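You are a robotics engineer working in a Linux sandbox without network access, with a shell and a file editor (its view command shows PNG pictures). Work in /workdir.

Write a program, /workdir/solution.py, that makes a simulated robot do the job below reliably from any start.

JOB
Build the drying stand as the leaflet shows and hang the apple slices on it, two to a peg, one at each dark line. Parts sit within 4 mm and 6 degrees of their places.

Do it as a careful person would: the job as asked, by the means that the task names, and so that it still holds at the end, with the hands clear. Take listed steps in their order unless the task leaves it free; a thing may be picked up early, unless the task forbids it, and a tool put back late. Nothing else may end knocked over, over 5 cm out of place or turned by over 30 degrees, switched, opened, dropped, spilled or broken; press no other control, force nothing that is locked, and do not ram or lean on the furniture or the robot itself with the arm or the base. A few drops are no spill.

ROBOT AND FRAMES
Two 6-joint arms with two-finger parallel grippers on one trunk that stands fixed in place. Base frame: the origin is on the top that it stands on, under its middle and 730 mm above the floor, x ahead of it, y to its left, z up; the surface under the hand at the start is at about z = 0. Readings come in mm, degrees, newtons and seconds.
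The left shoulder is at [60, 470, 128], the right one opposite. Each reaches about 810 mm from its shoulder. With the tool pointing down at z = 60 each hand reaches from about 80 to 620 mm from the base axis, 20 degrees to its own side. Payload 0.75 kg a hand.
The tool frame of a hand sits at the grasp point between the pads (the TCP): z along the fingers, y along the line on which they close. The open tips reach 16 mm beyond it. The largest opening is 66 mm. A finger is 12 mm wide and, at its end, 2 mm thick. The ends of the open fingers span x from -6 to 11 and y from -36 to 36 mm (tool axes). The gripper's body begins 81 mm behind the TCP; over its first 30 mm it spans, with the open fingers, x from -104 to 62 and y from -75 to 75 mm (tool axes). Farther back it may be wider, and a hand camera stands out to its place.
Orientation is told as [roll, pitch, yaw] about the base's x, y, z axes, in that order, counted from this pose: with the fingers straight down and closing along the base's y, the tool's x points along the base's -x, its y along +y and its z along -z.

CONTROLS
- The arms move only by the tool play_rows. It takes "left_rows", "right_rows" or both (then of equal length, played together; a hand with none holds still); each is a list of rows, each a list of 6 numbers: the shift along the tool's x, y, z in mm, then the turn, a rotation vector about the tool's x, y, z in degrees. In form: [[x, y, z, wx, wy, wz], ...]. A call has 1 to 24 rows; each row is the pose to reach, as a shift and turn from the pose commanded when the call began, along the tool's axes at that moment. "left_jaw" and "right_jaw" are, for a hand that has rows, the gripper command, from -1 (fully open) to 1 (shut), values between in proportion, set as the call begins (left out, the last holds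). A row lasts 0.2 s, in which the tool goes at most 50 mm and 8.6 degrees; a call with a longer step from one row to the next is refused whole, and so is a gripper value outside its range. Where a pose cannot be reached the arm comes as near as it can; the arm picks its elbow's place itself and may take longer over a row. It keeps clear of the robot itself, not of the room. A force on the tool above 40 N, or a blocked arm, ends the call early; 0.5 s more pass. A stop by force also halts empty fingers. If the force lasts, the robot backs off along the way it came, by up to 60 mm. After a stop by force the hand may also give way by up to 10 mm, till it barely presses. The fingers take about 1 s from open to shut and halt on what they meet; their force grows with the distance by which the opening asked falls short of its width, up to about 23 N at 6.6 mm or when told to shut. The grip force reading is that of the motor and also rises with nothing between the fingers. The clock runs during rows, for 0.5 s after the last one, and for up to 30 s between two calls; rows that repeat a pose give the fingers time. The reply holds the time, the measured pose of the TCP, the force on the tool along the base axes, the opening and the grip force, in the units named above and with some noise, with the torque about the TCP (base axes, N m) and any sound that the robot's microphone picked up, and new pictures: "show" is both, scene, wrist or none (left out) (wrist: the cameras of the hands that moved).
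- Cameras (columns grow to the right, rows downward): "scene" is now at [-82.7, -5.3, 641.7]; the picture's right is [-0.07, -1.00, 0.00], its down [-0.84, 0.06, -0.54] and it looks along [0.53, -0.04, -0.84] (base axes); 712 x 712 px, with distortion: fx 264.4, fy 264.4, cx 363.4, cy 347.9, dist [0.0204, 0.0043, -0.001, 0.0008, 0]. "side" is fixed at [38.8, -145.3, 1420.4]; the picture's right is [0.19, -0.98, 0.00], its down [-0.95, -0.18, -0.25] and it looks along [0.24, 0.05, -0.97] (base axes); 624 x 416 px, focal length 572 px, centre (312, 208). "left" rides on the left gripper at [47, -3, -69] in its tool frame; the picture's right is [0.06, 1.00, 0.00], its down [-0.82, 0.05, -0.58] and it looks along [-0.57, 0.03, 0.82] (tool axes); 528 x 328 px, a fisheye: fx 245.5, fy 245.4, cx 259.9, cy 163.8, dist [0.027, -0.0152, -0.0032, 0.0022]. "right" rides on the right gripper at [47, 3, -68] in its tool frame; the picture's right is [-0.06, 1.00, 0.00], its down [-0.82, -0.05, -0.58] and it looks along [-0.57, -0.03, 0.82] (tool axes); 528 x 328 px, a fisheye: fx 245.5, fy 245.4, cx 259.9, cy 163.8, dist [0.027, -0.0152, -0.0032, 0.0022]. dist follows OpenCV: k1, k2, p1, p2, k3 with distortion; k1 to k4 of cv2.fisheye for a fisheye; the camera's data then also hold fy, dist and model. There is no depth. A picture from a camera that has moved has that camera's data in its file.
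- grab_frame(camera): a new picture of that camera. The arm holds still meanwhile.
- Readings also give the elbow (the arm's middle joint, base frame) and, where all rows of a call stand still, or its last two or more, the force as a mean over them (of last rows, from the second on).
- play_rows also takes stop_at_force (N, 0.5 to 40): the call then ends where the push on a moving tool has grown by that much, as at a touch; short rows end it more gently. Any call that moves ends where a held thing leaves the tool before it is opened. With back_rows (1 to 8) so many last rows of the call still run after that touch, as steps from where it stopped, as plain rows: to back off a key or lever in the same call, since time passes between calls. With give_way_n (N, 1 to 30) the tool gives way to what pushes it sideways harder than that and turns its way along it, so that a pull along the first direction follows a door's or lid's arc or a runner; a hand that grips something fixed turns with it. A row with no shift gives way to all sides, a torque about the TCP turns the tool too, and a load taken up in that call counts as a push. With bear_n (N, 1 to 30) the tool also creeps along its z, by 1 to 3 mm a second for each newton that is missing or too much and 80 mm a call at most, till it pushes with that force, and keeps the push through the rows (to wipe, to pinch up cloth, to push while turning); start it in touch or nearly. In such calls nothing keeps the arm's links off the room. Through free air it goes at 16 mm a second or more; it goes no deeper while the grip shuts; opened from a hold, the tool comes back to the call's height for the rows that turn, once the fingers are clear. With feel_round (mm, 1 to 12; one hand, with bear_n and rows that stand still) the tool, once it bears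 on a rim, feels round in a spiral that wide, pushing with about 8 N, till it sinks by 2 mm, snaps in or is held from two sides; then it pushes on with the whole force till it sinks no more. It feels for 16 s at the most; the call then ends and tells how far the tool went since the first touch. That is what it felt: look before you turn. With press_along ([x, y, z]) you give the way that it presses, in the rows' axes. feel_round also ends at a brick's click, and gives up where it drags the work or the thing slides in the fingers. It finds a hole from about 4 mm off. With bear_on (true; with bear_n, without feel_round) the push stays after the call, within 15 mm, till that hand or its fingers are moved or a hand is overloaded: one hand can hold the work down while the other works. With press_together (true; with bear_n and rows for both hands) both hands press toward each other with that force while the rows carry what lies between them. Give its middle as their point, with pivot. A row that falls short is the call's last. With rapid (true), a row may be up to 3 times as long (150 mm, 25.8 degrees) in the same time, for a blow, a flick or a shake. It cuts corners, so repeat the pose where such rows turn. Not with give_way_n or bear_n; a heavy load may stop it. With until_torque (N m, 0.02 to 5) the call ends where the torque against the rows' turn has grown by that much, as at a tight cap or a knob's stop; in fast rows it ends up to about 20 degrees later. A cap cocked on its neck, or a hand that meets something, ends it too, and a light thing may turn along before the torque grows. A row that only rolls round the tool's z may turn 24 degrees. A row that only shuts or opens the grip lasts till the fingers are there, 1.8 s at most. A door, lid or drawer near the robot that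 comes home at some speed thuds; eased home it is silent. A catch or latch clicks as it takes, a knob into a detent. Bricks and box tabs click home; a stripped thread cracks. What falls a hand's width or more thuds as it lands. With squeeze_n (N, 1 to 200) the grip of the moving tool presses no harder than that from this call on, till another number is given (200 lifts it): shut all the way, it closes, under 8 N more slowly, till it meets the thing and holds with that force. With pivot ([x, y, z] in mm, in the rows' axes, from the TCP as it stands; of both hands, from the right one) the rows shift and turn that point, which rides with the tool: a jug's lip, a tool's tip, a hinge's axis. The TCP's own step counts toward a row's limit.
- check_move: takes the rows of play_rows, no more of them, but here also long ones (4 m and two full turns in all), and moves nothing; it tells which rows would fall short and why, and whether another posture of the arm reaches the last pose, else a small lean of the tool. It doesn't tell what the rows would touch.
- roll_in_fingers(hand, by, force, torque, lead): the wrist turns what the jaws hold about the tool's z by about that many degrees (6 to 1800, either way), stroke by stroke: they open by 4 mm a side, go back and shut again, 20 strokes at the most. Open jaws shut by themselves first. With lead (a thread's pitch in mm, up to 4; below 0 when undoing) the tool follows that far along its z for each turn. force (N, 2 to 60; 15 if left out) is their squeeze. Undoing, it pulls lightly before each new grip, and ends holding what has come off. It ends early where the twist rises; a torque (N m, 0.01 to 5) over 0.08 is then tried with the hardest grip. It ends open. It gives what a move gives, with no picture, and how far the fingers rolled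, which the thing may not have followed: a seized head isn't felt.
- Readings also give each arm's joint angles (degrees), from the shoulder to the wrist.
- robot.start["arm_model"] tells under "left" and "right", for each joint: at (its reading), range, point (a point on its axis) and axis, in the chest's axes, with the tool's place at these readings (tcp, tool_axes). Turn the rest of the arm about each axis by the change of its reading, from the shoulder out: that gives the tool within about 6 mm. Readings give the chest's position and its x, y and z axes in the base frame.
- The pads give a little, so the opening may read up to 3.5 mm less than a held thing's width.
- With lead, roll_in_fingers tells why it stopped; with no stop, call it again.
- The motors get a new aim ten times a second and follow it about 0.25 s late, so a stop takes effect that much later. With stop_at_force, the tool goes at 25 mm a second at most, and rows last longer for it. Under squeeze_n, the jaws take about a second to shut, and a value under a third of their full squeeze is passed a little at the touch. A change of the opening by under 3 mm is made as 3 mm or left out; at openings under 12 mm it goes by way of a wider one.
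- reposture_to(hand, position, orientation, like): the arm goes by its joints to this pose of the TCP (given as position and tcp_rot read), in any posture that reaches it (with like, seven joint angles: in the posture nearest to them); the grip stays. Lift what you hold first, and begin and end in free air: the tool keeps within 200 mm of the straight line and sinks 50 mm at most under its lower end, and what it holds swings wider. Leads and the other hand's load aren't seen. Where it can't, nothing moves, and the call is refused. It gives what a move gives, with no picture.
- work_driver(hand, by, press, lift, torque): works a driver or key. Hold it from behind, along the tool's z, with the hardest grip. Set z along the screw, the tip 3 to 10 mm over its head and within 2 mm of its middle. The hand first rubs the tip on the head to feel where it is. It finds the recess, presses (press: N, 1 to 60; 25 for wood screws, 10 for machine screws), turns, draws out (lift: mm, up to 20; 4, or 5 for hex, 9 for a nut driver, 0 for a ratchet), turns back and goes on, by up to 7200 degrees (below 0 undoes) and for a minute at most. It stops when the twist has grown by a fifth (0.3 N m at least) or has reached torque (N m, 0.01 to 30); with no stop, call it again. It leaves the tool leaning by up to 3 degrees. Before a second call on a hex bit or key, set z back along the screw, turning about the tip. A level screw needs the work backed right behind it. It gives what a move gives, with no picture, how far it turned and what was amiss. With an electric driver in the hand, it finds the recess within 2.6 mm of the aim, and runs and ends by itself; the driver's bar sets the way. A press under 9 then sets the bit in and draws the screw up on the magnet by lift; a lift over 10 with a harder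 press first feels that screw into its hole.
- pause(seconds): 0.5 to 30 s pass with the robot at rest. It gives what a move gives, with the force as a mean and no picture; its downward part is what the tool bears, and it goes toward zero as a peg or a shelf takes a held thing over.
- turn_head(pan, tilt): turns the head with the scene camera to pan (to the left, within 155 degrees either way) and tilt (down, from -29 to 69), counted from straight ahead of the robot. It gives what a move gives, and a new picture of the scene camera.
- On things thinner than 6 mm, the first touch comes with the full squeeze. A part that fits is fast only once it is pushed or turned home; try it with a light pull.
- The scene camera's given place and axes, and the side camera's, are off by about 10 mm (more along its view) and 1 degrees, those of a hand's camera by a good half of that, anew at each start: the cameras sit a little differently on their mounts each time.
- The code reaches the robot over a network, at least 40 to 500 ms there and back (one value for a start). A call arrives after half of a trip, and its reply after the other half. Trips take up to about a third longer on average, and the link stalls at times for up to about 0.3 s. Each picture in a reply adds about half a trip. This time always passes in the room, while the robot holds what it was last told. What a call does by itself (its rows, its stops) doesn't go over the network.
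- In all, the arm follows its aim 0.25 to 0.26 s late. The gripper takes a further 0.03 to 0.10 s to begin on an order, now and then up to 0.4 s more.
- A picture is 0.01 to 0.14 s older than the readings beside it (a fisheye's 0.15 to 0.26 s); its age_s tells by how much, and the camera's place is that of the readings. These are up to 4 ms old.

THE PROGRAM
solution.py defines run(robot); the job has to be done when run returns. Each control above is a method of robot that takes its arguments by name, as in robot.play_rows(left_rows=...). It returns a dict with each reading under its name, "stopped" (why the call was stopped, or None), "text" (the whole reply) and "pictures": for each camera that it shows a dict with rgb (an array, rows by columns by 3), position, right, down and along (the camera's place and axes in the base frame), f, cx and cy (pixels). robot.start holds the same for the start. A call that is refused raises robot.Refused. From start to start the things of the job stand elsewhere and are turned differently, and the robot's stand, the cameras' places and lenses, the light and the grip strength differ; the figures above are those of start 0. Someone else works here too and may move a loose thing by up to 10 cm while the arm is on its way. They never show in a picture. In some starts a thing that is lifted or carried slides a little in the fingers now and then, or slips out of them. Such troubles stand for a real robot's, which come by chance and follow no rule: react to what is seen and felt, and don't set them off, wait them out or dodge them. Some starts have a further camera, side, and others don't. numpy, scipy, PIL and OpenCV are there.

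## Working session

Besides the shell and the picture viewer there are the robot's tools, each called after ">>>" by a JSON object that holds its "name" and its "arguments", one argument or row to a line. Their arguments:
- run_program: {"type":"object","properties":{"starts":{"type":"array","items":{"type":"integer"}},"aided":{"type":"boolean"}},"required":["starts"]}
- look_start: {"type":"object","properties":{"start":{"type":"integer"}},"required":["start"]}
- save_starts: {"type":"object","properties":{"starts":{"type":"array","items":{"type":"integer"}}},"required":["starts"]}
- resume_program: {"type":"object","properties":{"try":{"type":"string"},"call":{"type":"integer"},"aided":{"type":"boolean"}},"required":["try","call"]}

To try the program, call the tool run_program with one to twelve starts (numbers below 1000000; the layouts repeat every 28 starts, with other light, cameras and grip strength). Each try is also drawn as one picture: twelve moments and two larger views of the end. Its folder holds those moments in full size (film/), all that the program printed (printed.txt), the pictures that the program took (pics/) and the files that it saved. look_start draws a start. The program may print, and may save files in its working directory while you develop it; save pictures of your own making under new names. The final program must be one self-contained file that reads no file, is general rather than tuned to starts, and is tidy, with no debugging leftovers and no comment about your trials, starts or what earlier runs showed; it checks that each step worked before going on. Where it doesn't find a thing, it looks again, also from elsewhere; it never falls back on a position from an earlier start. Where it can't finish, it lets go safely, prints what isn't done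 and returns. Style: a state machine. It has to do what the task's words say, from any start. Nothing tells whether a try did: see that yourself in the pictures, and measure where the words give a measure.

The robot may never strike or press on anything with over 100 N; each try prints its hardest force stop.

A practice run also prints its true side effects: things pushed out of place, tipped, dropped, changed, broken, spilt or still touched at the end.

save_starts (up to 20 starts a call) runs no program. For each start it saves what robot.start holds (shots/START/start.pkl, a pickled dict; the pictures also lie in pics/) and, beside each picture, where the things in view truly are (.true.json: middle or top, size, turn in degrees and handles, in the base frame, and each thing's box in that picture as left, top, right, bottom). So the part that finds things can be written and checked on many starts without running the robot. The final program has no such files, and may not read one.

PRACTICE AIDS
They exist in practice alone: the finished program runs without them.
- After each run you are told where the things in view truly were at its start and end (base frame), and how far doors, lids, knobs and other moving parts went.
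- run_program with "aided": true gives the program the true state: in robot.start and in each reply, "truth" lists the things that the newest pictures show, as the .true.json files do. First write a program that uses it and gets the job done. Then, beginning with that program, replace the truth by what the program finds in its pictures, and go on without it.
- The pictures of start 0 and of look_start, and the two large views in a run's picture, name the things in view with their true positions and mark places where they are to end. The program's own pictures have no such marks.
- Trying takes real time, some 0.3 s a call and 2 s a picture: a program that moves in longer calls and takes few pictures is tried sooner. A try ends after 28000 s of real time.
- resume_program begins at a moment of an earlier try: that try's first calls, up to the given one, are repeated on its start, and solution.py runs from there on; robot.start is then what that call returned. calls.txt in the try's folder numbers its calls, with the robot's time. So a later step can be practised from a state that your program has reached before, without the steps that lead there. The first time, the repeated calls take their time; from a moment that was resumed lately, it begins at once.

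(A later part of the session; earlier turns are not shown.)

```bash
cd /workdir; sed -n 1,500p solution.py
```

```text
"""Builds the apple drying stand and hangs the slices on it.

Lengths are in mm, angles in radians unless named otherwise, poses are 4x4 matrices.
The cameras match edge models of the parts; a Kalman filter turns the matches into the poses
of the parts and the errors of the arms and cameras; a state machine plans and makes the moves.
"""
import collections
import enum
import functools
import itertools

import cv2
import numpy as np
from scipy.optimize import nnls
from scipy.sparse.csgraph import dijkstra
from scipy.spatial import cKDTree
from scipy.spatial.transform import Rotation

# ---------------------------------------------------------------- geometry

X, Y, Z = 0, 1, 2
DEG = np.pi / 180
RANDOM = np.random.default_rng(1)


def frame(rotation=np.eye(3), position=(0, 0, 0)):
    rotation, position = np.asarray(rotation, float), np.asarray(position, float)
    pose = np.zeros(np.broadcast_shapes(rotation.shape[:-2], position.shape[:-1]) + (4, 4))
    pose[..., :3, :3], pose[..., :3, 3], pose[..., 3, 3] = rotation, position, 1
    return pose


def shift(x=0, y=0, z=0):
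    return frame(position=np.stack(np.broadcast_arrays(x, y, z), -1))


def turn(axis, angle):
    pose = np.zeros(np.shape(angle) + (4, 4)) + np.eye(4)
    a, b = (axis + 1) % 3, (axis + 2) % 3
    pose[..., a, a] = pose[..., b, b] = np.cos(angle)
    pose[..., b, a], pose[..., a, b] = np.sin(angle), -np.sin(angle)
    return pose


def inverse(pose):
    back = np.swapaxes(pose[..., :3, :3], -1, -2)
    return frame(back, -(back @ pose[..., :3, 3:])[..., 0])


def carry(pose, points):
    """The points of a frame, told in the frame that its pose is given in."""
    return np.asarray(points, float) @ np.swapaxes(pose[..., :3, :3], -1, -2) + pose[..., None, :3, 3]


def twist(step):
    """The pose of a shift and a rotation vector."""
    return frame(Rotation.from_rotvec(step[..., 3:]).as_matrix(), step[..., :3])


def untwist(pose):
    return np.r_[pose[:3, 3], Rotation.from_matrix(pose[:3, :3]).as_rotvec()]


def adjoint(pose):
    """Takes a small twist from the pose's own frame to the outer one."""
    rotation, matrix = pose[:3, :3], np.zeros((6, 6))
    matrix[:3, :3] = matrix[3:, 3:] = rotation
    matrix[:3, 3:] = np.cross(pose[:3, 3], rotation.T).T
    return matrix


def spread(shifts, degrees):
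    """The covariance of a twist with these standard deviations."""
    return np.diag(np.r_[np.ones(3) * shifts, np.ones(3) * degrees * DEG] ** 2)


def gap(a, b):
    """The distance and the angle in degrees between two poses."""
    step = untwist(inverse(a) @ b)
    return np.linalg.norm(step[:3]), np.linalg.norm(step[3:]) / DEG


def between(a, b, step=8, degrees=3):
    """Evenly spaced poses on the straight way from a (left out) to b."""
    whole = untwist(inverse(a) @ b)
    distance, angle = gap(a, b)
    count = int(max(1, np.ceil(distance / step), np.ceil(angle / degrees)))
    return np.array([a @ twist(whole * (i + 1) / count) for i in range(count)])


def unit(vectors):
    return vectors / (np.linalg.norm(vectors, axis=-1, keepdims=True) + 1e-12)


# ---------------------------------------------------------------- arm kinematics

HANDS = ("right", "left")
OTHER = {"right": "left", "left": "right"}
SHOULDER = {"right": np.array([60, -470, 128.0]), "left": np.array([60, 470, 128.0])}
MIRROR = {"right": np.ones(6), "left": np.array([-1, 1, 1, -1, 1, -1.0])}
UPPER_ARM, ELBOW_OFFSET, FOREARM, HAND_LENGTH = 300, 59.55, 300, 199.8
JOINT_AXES = (Z, Y, Y, X, Y, X)
JOINT_SEATS = (shift(), shift(), shift(ELBOW_OFFSET, 0, UPPER_ARM) @ turn(Y, -np.pi / 2),
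               shift(FOREARM), shift(), shift())
TOOL_SEAT = shift(HAND_LENGTH) @ turn(Y, np.pi / 2)
LOWEST = np.array([-150, -95, 24, -170, 12, -170]) * DEG
HIGHEST = np.array([150, 66, 160, 170, 120, 170]) * DEG
TOOL_DOWN = turn(Y, np.pi)


def links(hand, joints):
    """The frames of the six joints and, last, of the tool."""
    pose, frames = shift(*SHOULDER[hand]), []
    for index, (seat, axis) in enumerate(zip(JOINT_SEATS, JOINT_AXES)):
        pose = pose @ seat @ turn(axis, joints[..., index])
        frames.append(pose)
    return frames + [pose @ TOOL_SEAT]


def forward(hand, joints):
    return links(hand, joints)[-1]


def jacobian(hand, joints):
    """The tool's twist, in its own frame, for a turn of each joint."""
    *frames, tool = links(hand, joints)
    back = inverse(tool)
    return np.stack([adjoint(back @ f)[:, 3 + axis] for f, axis in zip(frames, JOINT_AXES)], 1)


def solve(hand, tool):
    """The joint angles for tool poses, with the elbow up and the wrist bent down."""
    wrist = tool[..., :3, 3] - HAND_LENGTH * tool[..., :3, 2] - SHOULDER[hand]
    upper, lean = np.hypot(UPPER_ARM, ELBOW_OFFSET), np.arctan2(ELBOW_OFFSET, UPPER_ARM)
    cosine = np.clip(((wrist ** 2).sum(-1) - upper ** 2 - FOREARM ** 2) / (2 * upper * FOREARM), -1, 1)
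    bend, waist = np.arccos(cosine), np.arctan2(wrist[..., 1], wrist[..., 0])
    lift = (np.arctan2(np.hypot(wrist[..., 0], wrist[..., 1]), wrist[..., 2]) - lean
            - np.arctan2(FOREARM * np.sin(bend), upper + FOREARM * cosine))
    rest = inverse(turn(Z, waist) @ turn(Y, lift + bend + lean - np.pi / 2)) @ tool @ inverse(TOOL_SEAT)
    return np.stack([waist, lift, bend + lean, np.arctan2(rest[..., 1, 0], -rest[..., 2, 0]),
                     np.arccos(np.clip(rest[..., 0, 0], -1, 1)),
                     np.arctan2(rest[..., 0, 1], rest[..., 0, 2])], -1)


def leeway(joints):
    """Degrees to the nearest limit of the joints' working ranges; below zero where out of reach.

    Near full stretch a degree of the elbow gains little reach, and so counts less.
    """
    above, below = (joints - LOWEST) / DEG, (HIGHEST - joints) / DEG
    above[..., 2] *= np.clip(0.25 + above[..., 2] / 80, 0.4, 1)
    return np.minimum(above, below).min(-1)


def sag(hand, joints):
    """How far the arm's weight turns each joint off its command."""
    *frames, tool = links(hand, joints)
    elbow, wrist = frames[2][:3, 3], frames[3][:3, 3]
    weights = ((2, 8.0, 0.3 * SHOULDER[hand] + 0.7 * elbow), (3, 7.4, (elbow + wrist) / 2),
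               (6, 8.8, carry(tool, [(-10, 0, -110)])[0]))
    torque = np.zeros(6)
    for bearers, weight, middle in weights:
        for j in range(bearers):
            torque[j] += frames[j][:3, JOINT_AXES[j]] @ np.cross(middle - frames[j][:3, 3], (0, 0, -weight))
    return torque / 1000 * np.array([0, 0.135, 0.165, 0.6, 0.3, 0]) * DEG


# ---------------------------------------------------------------- the shapes of the things

TABLE, WOOD, SHADE, BROWN, FLESH, PEEL, BLUE, WHITE, BLACK = range(9)
# For each colour: log(red / green), log(blue / green), and 0.4 log(brightness / the table's).
TINTS = np.array([(-0.27, -0.02, 0), (0.21, -0.44, 0.2), (0.25, -0.45, -0.2), (0.5, -0.68, 0), (0.03, -0.33, 0.16),
                  (0.7, -0.4, 0), (-0.5, 0.65, -0.25), (0, 0, 0.36), (0, 0, -0.36)], np.float32)

BOARD_TOP, SOCKET_TOP, SOCKET_Y = 25, 58, 55
MAST_HEIGHT, FORK_FLOOR = 145, 115
HOLES = (-125, -45, 45, 125)
PEG_RADIUS, PEG_LENGTH, TENON, DARK_LINES = 5.5, 112, 22, (36, 82)
SLICE_RADIUS, CORE_RADIUS, SLICE_HALF = 31.2, 11.3, 4
REST_SLOTS = (-63, -21, 21, 63)
RACK_SLOTS = tuple(itertools.product((-40, 40), (-66, -22, 22, 66)))


class Shape:
    """A thing's solids, and points along the edges that a picture may show of them.

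    A point with a radius stands for a rounded edge or a rod, whose outline depends on the view.
    A point with an inward direction borders a patch of its own colour; one with an outward direction
    shows from that side only. Rods and rings lie along y.
    """

    def __init__(self, colour):
        self.colour = colour
        self.boxes, self.rods, self.pieces = [], [], []
        self.edge(np.zeros((0, 3)), 0)

    def box(self, x, y, z):
        self.boxes.append(np.array([sorted(x), sorted(y), sorted(z)], float).T)

    def edge(self, points, along, colour=None, inward=0, radius=0, slope=0, outward=0):
        ones, threes = np.ones(len(points), int), np.ones((len(points), 3))
        self.pieces.append((points, along * threes, (colour or self.colour) * ones, inward * threes,
                            radius * ones, slope * ones, outward * threes, len(self.pieces) * ones))

    def line(self, a, b, **details):
        a, b = np.array(a, float), np.array(b, float)
        length = np.linalg.norm(b - a)
        steps = np.linspace(1.5, length - 1.5, max(1, int(length / 1.5) - 1))
        self.edge(a + steps[:, None] * unit(b - a), unit(b - a), **details)

    def rectangle(self, x, y, z, hollow=False):
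        corners = np.array([(x[0], y[0], z), (x[1], y[0], z), (x[1], y[1], z), (x[0], y[1], z)])
        for a, b in zip(corners, np.roll(corners, 1, 0)):
            self.line(a, b, **(dict(colour=SHADE, inward=unit(corners.mean(0) - (a + b) / 2)) if hollow else {}))

    def posts(self, x, y, z):
        for at in itertools.product(x, y):
            self.line((*at, z[0]), (*at, z[1]))

    def rounded_box(self, x, y, z, radius):
        self.box(*[(low + 0.3 * radius, high - 0.3 * radius) for low, high in (x, y, z)])
        low, high = np.array([x, y, z], float).T + [[radius], [-radius]]
        for axis, signs in itertools.product(range(3), itertools.product((-1, 1), repeat=2)):
            outward = np.insert(signs, axis, 0)
            self.line(np.where(outward > 0, high, low), np.where(outward < 0, low, high),
                      radius=radius, outward=outward)

    def ring(self, middle, radius, hollow=False, **details):
        angles = np.linspace(0, 2 * np.pi, max(20, int(radius * 5)), endpoint=False)
        spokes = np.c_[np.cos(angles), 0 * angles, np.sin(angles)]
        self.edge(middle + radius * spokes, np.cross(spokes, (0, 1, 0)),
                  **(dict(colour=SHADE, inward=-spokes) if hollow else details))

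    def band(self, y, half, radius, colour):
        for side in (-1, 1):
            self.ring((0, y + side * half, 0), radius, colour=colour, inward=(0, -side, 0))

    def flanks(self, y, radii, colour=None):
        share = np.linspace(0, 1, max(3, int((y[1] - y[0]) / 1.5) + 1))[1:-1]
        points = np.outer(y[0] + share * (y[1] - y[0]), (0, 1, 0))
        for side in (1, -1):
            self.edge(points, (0, 1, 0), colour, radius=side * (radii[0] + share * (radii[1] - radii[0])),
                      slope=(radii[1] - radii[0]) / (y[1] - y[0]))

    def finish(self):
        (self.points, self.along, self.colours, self.inward, self.radius, self.slope, self.outward,
         self.piece) = [np.concatenate(column) for column in zip(*self.pieces)]
        self.boxes = np.array(self.boxes).reshape(-1, 2, 3)
        rods = [[(-r, y0, -r), (r, y1, r)] for y0, y1, r, _ in self.rods]
        self.hull = np.concatenate([self.boxes, np.array(rods, float).reshape(-1, 2, 3)])
        spots = np.r_[self.hull.reshape(-1, 3), self.points]
        self.bounds = np.array([spots.min(0), spots.max(0)])
        self.middle, self.size = self.bounds.mean(0), np.linalg.norm(np.ptp(self.bounds, axis=0)) / 2
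        return self

    def distance(self, points):
        """How far points lie outside the solids; below zero inside."""
        points = points[..., None, :]
        beyond = [np.maximum(self.boxes[:, 0] - points, points - self.boxes[:, 1])]
        for y0, y1, radius, core in self.rods:
            spoke = np.hypot(points[..., X], points[..., Z])
            beyond.append(np.stack([np.maximum(spoke - radius, core - spoke if core else -radius),
                                    np.maximum(y0 - points[..., Y], points[..., Y] - y1), 0 * spoke - radius], -1))
        beyond = np.concatenate(beyond, -2)
        return (np.linalg.norm(np.maximum(beyond, 0), axis=-1) + np.minimum(beyond.max(-1), 0)).min(-1)

    def filling(self, count):
        """Points spread at random through the solids."""
        points = RANDOM.uniform(*self.bounds, (30 * count, 3))
        return points[self.distance(points) < 0][:count]

    def outline(self, eye):
        """The edge points and their directions as seen from the eye, and which of them apply."""
        points, along = self.points.copy(), self.along.copy()
        valid = ~self.outward.any(1) | ((unit(eye - points) * self.outward).sum(1) > 0.2)
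        curved = self.radius != 0
        radius, slope, outward = self.radius[curved], self.slope[curved], self.outward[curved]
        sight = eye - points[curved]
        ahead = (sight * along[curved]).sum(1)
        sight -= ahead[:, None] * along[curved]
        cosine = (abs(radius) + slope * ahead) / (np.linalg.norm(sight, axis=1) + 1e-9)
        side = np.cross(along[curved], unit(sight))
        side *= np.sign(np.where(outward.any(1), (side * outward).sum(1), radius))[:, None]
        normal = unit(sight) * cosine[:, None] + side * np.sqrt(np.maximum(1 - cosine ** 2, 0))[:, None]
        valid[curved] = (abs(cosine) < 1) & (normal * outward >= 0).all(1)
        points[curved] += abs(radius)[:, None] * normal
        along[curved] += slope[:, None] * normal
        return points, along, valid

    def cast(self, eye, rays, shrink=0):
        """How far each ray from the eye goes till it meets a solid."""
        rays = np.where(abs(rays) < 1e-9, 1e-9, rays)
        a = (self.boxes[:, 0] + shrink - eye) / rays[:, None]
        b = (self.boxes[:, 1] - shrink - eye) / rays[:, None]
        enter, leave = np.minimum(a, b).max(2), np.maximum(a, b).min(2)
        depth = np.where((enter < leave) & (enter > 0), enter, np.inf).min(1, initial=np.inf)
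        square = rays[:, X] ** 2 + rays[:, Z] ** 2
        nearest = -(eye[X] * rays[:, X] + eye[Z] * rays[:, Z]) / square
        miss = eye[X] ** 2 + eye[Z] ** 2 - nearest ** 2 * square
        for y0, y1, radius, core in self.rods:
            a, b = (y0 + shrink - eye[Y]) / rays[:, Y], (y1 - shrink - eye[Y]) / rays[:, Y]
            half = np.sqrt(np.maximum((radius - shrink) ** 2 - miss, 0) / square)
            enter = np.maximum(np.minimum(a, b), nearest - half)
            leave = np.minimum(np.maximum(a, b), nearest + half)
            if core:
                half = np.sqrt(np.maximum((core + shrink) ** 2 - miss, 0) / square)
                enter = np.where(abs(enter - nearest) < half, nearest + half, enter)
            depth = np.minimum(depth, np.where((enter < leave) & (enter > 0), enter, np.inf))
        return depth


def foot_shape():
    """The origin is under the board's middle; the pegs will point to -y."""
    shape = Shape(WOOD)
    shape.rounded_box((-160, 160), (-85, 85), (0, BOARD_TOP), 5.6)
    shape.box((-150, 150), (-75, 75), (0, BOARD_TOP))
    x, y, z = (-22.4, 22.4), (SOCKET_Y - 28.4, SOCKET_Y + 28.4), (BOARD_TOP, SOCKET_TOP)
    for side in (-1, 1):
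        for chamfer in (0, 1.8):
            height = (BOARD_TOP, SOCKET_TOP - 2 + chamfer / 0.9)
            shape.box((side * (12.4 + chamfer), side * 22.4), y, height)
            shape.box(x, (SOCKET_Y + side * (18.4 + chamfer), SOCKET_Y + side * 28.4), height)
    shape.rectangle(x, y, SOCKET_TOP)
    shape.posts(x, y, z)
    shape.rectangle((-14.2, 14.2), (SOCKET_Y - 20.2, SOCKET_Y + 20.2), SOCKET_TOP)
    shape.rectangle((-12.4, 12.4), (SOCKET_Y - 18.4, SOCKET_Y + 18.4), SOCKET_TOP - 2, hollow=True)
    return shape.finish()


def mast_shape():
    """The origin is under the mast; the fork is open along x. Its prongs taper, and are chamfered on the inside."""
    shape, x, y, chamfer, tip = Shape(WOOD), (-12, 12), (-18, 18), MAST_HEIGHT - 3, 10.9
    shape.box(x, y, (0, FORK_FLOOR))
    shape.rectangle(x, y, 0)
    shape.posts(x, y, (0, FORK_FLOOR))
    shape.posts(x, (-7.4, 7.4), (FORK_FLOOR, chamfer))
    for side in (-1, 1):
        shape.box(x, (side * 7.4, side * 9), (FORK_FLOOR - 1, chamfer))
        for half, height in ((11.8, 10), (11.45, 20), (11.1, 30)):
            shape.box((-half, half), (side * 8.8, side * 18), (FORK_FLOOR - 1, FORK_FLOOR + height))
        shape.rectangle((-tip, tip), (side * 8.8, side * 18), MAST_HEIGHT)
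        shape.line((side * 12, -7.4, FORK_FLOOR), (side * 12, 7.4, FORK_FLOOR))
        for face in y:
            shape.line((side * 12, face, FORK_FLOOR), (side * tip, face, MAST_HEIGHT))
    return shape.finish()


def bar_shape():
    """The origin is in the middle of the waist; the holes run along y."""
    shape, y, z = Shape(WOOD), (-12, 12), (-15, 15)
    shape.box((-14, 14), (-7, 7), z)
    for side in (-1, 1):
        shape.box((side * 12.5, side * 150), y, z)
        shape.posts((side * 12.5, side * 150), y, z)
        for height in z:
            shape.line((-12.5, side * 7, height), (12.5, side * 7, height))
            shape.line((side * 150, -12, height), (side * 150, 12, height))
            for face in (-1, 1):
                shape.line((side * 12.5, face * 12, height), (side * 150, face * 12, height))
                shape.line((side * 12.5, face * 7, height), (side * 12.5, face * 12, height))
        for x in HOLES:
            shape.ring((x, side * 12, 0), 4.1, hollow=True)
    return shape.finish()


def peg_shape():
    """The origin is in the shoulder; the tenon points to +y."""
    shape = Shape(WOOD)
    shape.rods = [(5 - PEG_LENGTH, 0, PEG_RADIUS, 0), (-PEG_LENGTH, 0, 3, 0), (-1, TENON - 3, 4, 0), (0, TENON, 2, 0)]
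    shape.flanks((-PEG_LENGTH, 5 - PEG_LENGTH), (3, PEG_RADIUS))
    shape.flanks((5 - PEG_LENGTH, 0), (PEG_RADIUS, PEG_RADIUS))
    shape.flanks((0, TENON - 3), (4, 4))
    shape.flanks((TENON - 3, TENON), (4, 2))
    for y, radius in ((-PEG_LENGTH, 3), (0, PEG_RADIUS), (TENON, 2)):
        shape.ring((0, y, 0), radius)
    for line in DARK_LINES:
        shape.band(-line, 0.9, PEG_RADIUS, SHADE)
    return shape.finish()


def slice_shape():
    shape = Shape(FLESH)
    shape.rods = [(-SLICE_HALF, SLICE_HALF, SLICE_RADIUS, CORE_RADIUS)]
    shape.flanks((-SLICE_HALF, SLICE_HALF), (SLICE_RADIUS, SLICE_RADIUS), PEEL)
    shape.band(0, 2.75, SLICE_RADIUS, PEEL)
    for side in (-1, 1):
        for radius in (SLICE_RADIUS, CORE_RADIUS):
            shape.ring((0, side * SLICE_HALF, 0), radius, outward=(0, side, 0))
    return shape.finish()


def rest_shape():
    """The pegs lie along y."""
    shape = Shape(BROWN)
    shape.rounded_box((-85, 85), (-50, 50), (0, 7.7), 2)
    ends = [-85] + [x + side * 7.3 for x in REST_SLOTS for side in (-1, 1)] + [85]
    for rail in ((-44.5, -34.4), (34.4, 44.5)):
        shape.box((-85, 85), rail, (0, 21))
        for tooth in zip(ends[::2], ends[1::2]):
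            shape.box(tooth, rail, (16, 28))
            shape.rectangle(tooth, rail, 28)
    return shape.finish()


def rack_shape():
    """The slices face along y."""
    shape = Shape(BLUE)
    shape.rounded_box((-80, 80), (-85, 85), (0, 7), 1.5)
    for x, y in RACK_SLOTS:
        for side in (-1, 1):
            shape.box((x - 32.5, x + 32.5), (y + side * 5, y + side * 8), (0, 24))
    return shape.finish()


def leaflet_shape():
    """A tent whose ridge runs along x."""
    shape = Shape(WHITE)
    for level in range(10):
        half = 96.5 * (1 - level / 10)
        shape.box((-210, 210), (-half, half), (26.5 * level, 26.5 * (level + 1)))
    shape.rectangle((-210, 210), (-96.5, 96.5), 0)
    for x, y in itertools.product((-210, 210), (-96.5, 96.5)):
        shape.line((x, y, 0), (x, 0, 265))
    return shape.finish()


SHAPES = {"foot": foot_shape(), "mast": mast_shape(), "bar": bar_shape(), "peg": peg_shape(),
          "slice": slice_shape(), "rest": rest_shape(), "rack": rack_shape(), "leaflet": leaflet_shape()}

# Each edge of a finger: its two ends, and the way from it into the finger.
FINGER_EDGES = np.array([
    [(-2.3, 0.3, 12.2), (-20.7, 5.45, -38.8), (0, 1, 0)], [(14.5, 15.2, -13.3), (8.85, 3.1, 14.8), (-1, 0, 0)],
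    [(6.9, 4.8, -25.3), (10.0, 6.5, -41.9), (1, 0, 0)], [(10.5, 6.55, -43.4), (15.8, 7.2, -49.1), (1, 0, 1)],
    [(12.2, 7.8, -55.9), (5.8, 7.6, -56.0), (0, 0, -1)]])
FINGER_HIDES = np.array([
    [(-30, 8, -65), (-5, 0, 14), (5.5, -0.3, 17), (8.5, 2.2, 17), (20, 27, -40), (20, 70, -55), (-30, 70, -75)],
    [(-30, 8, -65), (21, 6, -42), (24, 6, -45), (24, 27, -45), (24, 70, -55), (0, 70, -75), (-30, 70, -75)]])


def on_finger(points, side, opening):
    """Points of a finger, told from its inner face, in the tool's frame."""
    return (np.asarray(points, float) + (0, opening / 2, 0)) * (1, side, 1)


def open_fingers_shape(opening):
    shape = Shape(TABLE)
    for side, (a, b, inward) in itertools.product((-1, 1), FINGER_EDGES):
        shape.line(*on_finger((a, b), side, opening), colour=BLACK, inward=inward * (1, side, 1))
    return shape.finish()


def finger_section(depth):
    """The span in x and in y of a finger, so far behind its tip."""
    return (-5 - 0.3 * depth, 7 + 0.2 * depth), (0.1 * depth, 2 + 0.43 * depth)


@functools.lru_cache(None)
def gripper_shape(opening):
    shape, depths = Shape(BLACK), (0, 6, 14, 24, 36, 52, 72, 90)
    for side, (near, far) in itertools.product((-1, 1), zip(depths, depths[1:])):
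        x, y = finger_section(min(far, 72))
        across = side * (opening / 2 + np.array([0.1 * near, y[1]]))
        shape.box((x[0], x[1] + 12 * (far == 72)), across, (16 - near, 16 - far))
    shape.box((-33, 33), (-78, 78), (-104, -72))
    shape.box((-115, 66), (-24, 24), (-145, -92))
    shape.box((33, 66), (-16, 16), (-95, -62))
    shape.box((-40, 40), (-40, 40), (-235, -100))
    return shape.finish()


def block_shape(*boxes, colour=BLACK):
    shape = Shape(colour)
    for box in boxes:
        shape.box(*box)
    return shape.finish()


UPPER_ARM_SHAPE = block_shape(((-35, 35), (-45, 45), (0, 340)), ((0, 95), (-45, 45), (250, 345)))
FOREARM_SHAPE = block_shape(((-40, 320), (-38, 38), (-38, 38)))
TRUNK_SHAPE = block_shape(((-60, 35), (-40, 40), (0, 200)), ((-130, 10), (-45, 45), (200, 560)),
                          *[((-140, 150), (y - 100, y + 100), (0, 25)) for y in (-470, 470)],
                          *[((-10, 130), (y - 70, y + 70), (0, 170)) for y in (-470, 470)])


def kind_of(name):
    return name.rstrip("0123456789")


# ---------------------------------------------------------------- pictures and edges

def tint(rgb):
    logs = np.log(rgb + 5)
    return np.stack([logs[..., 0] - logs[..., 1], logs[..., 2] - logs[..., 1],
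                     0.4 * np.log((rgb.mean(-1) + 5) / 88)], -1)


def sample(image, pixels):
    """The image's values at these pixels, interpolated."""
    flat = pixels.astype(np.float32).reshape(len(pixels), -1, 2)
    values = cv2.remap(image, flat, None, cv2.INTER_LINEAR, borderMode=cv2.BORDER_REPLICATE)
```

```bash
cd /workdir; cp solution.py dev/built_039.py; rm -rf runs/02[0-9]_*/lk runs/03[0-2]_*/lk; du -sh runs; grep -n -E "open\(|import |pickle|print\(" solution.py
```

```text
2.0G	runs
7:import collections
8:import enum
9:import functools
10:import itertools
12:import cv2
13:import numpy as np
14:from scipy.optimize import nnls
15:from scipy.sparse.csgraph import dijkstra
16:from scipy.spatial import cKDTree
17:from scipy.spatial.transform import Rotation
1690:            print(f"Trouble in {self.state.name}: {trouble}")
2341:    print("Not done: " + ", ".join(undone) if undone else "The stand is built and all slices hang at their lines.")
```

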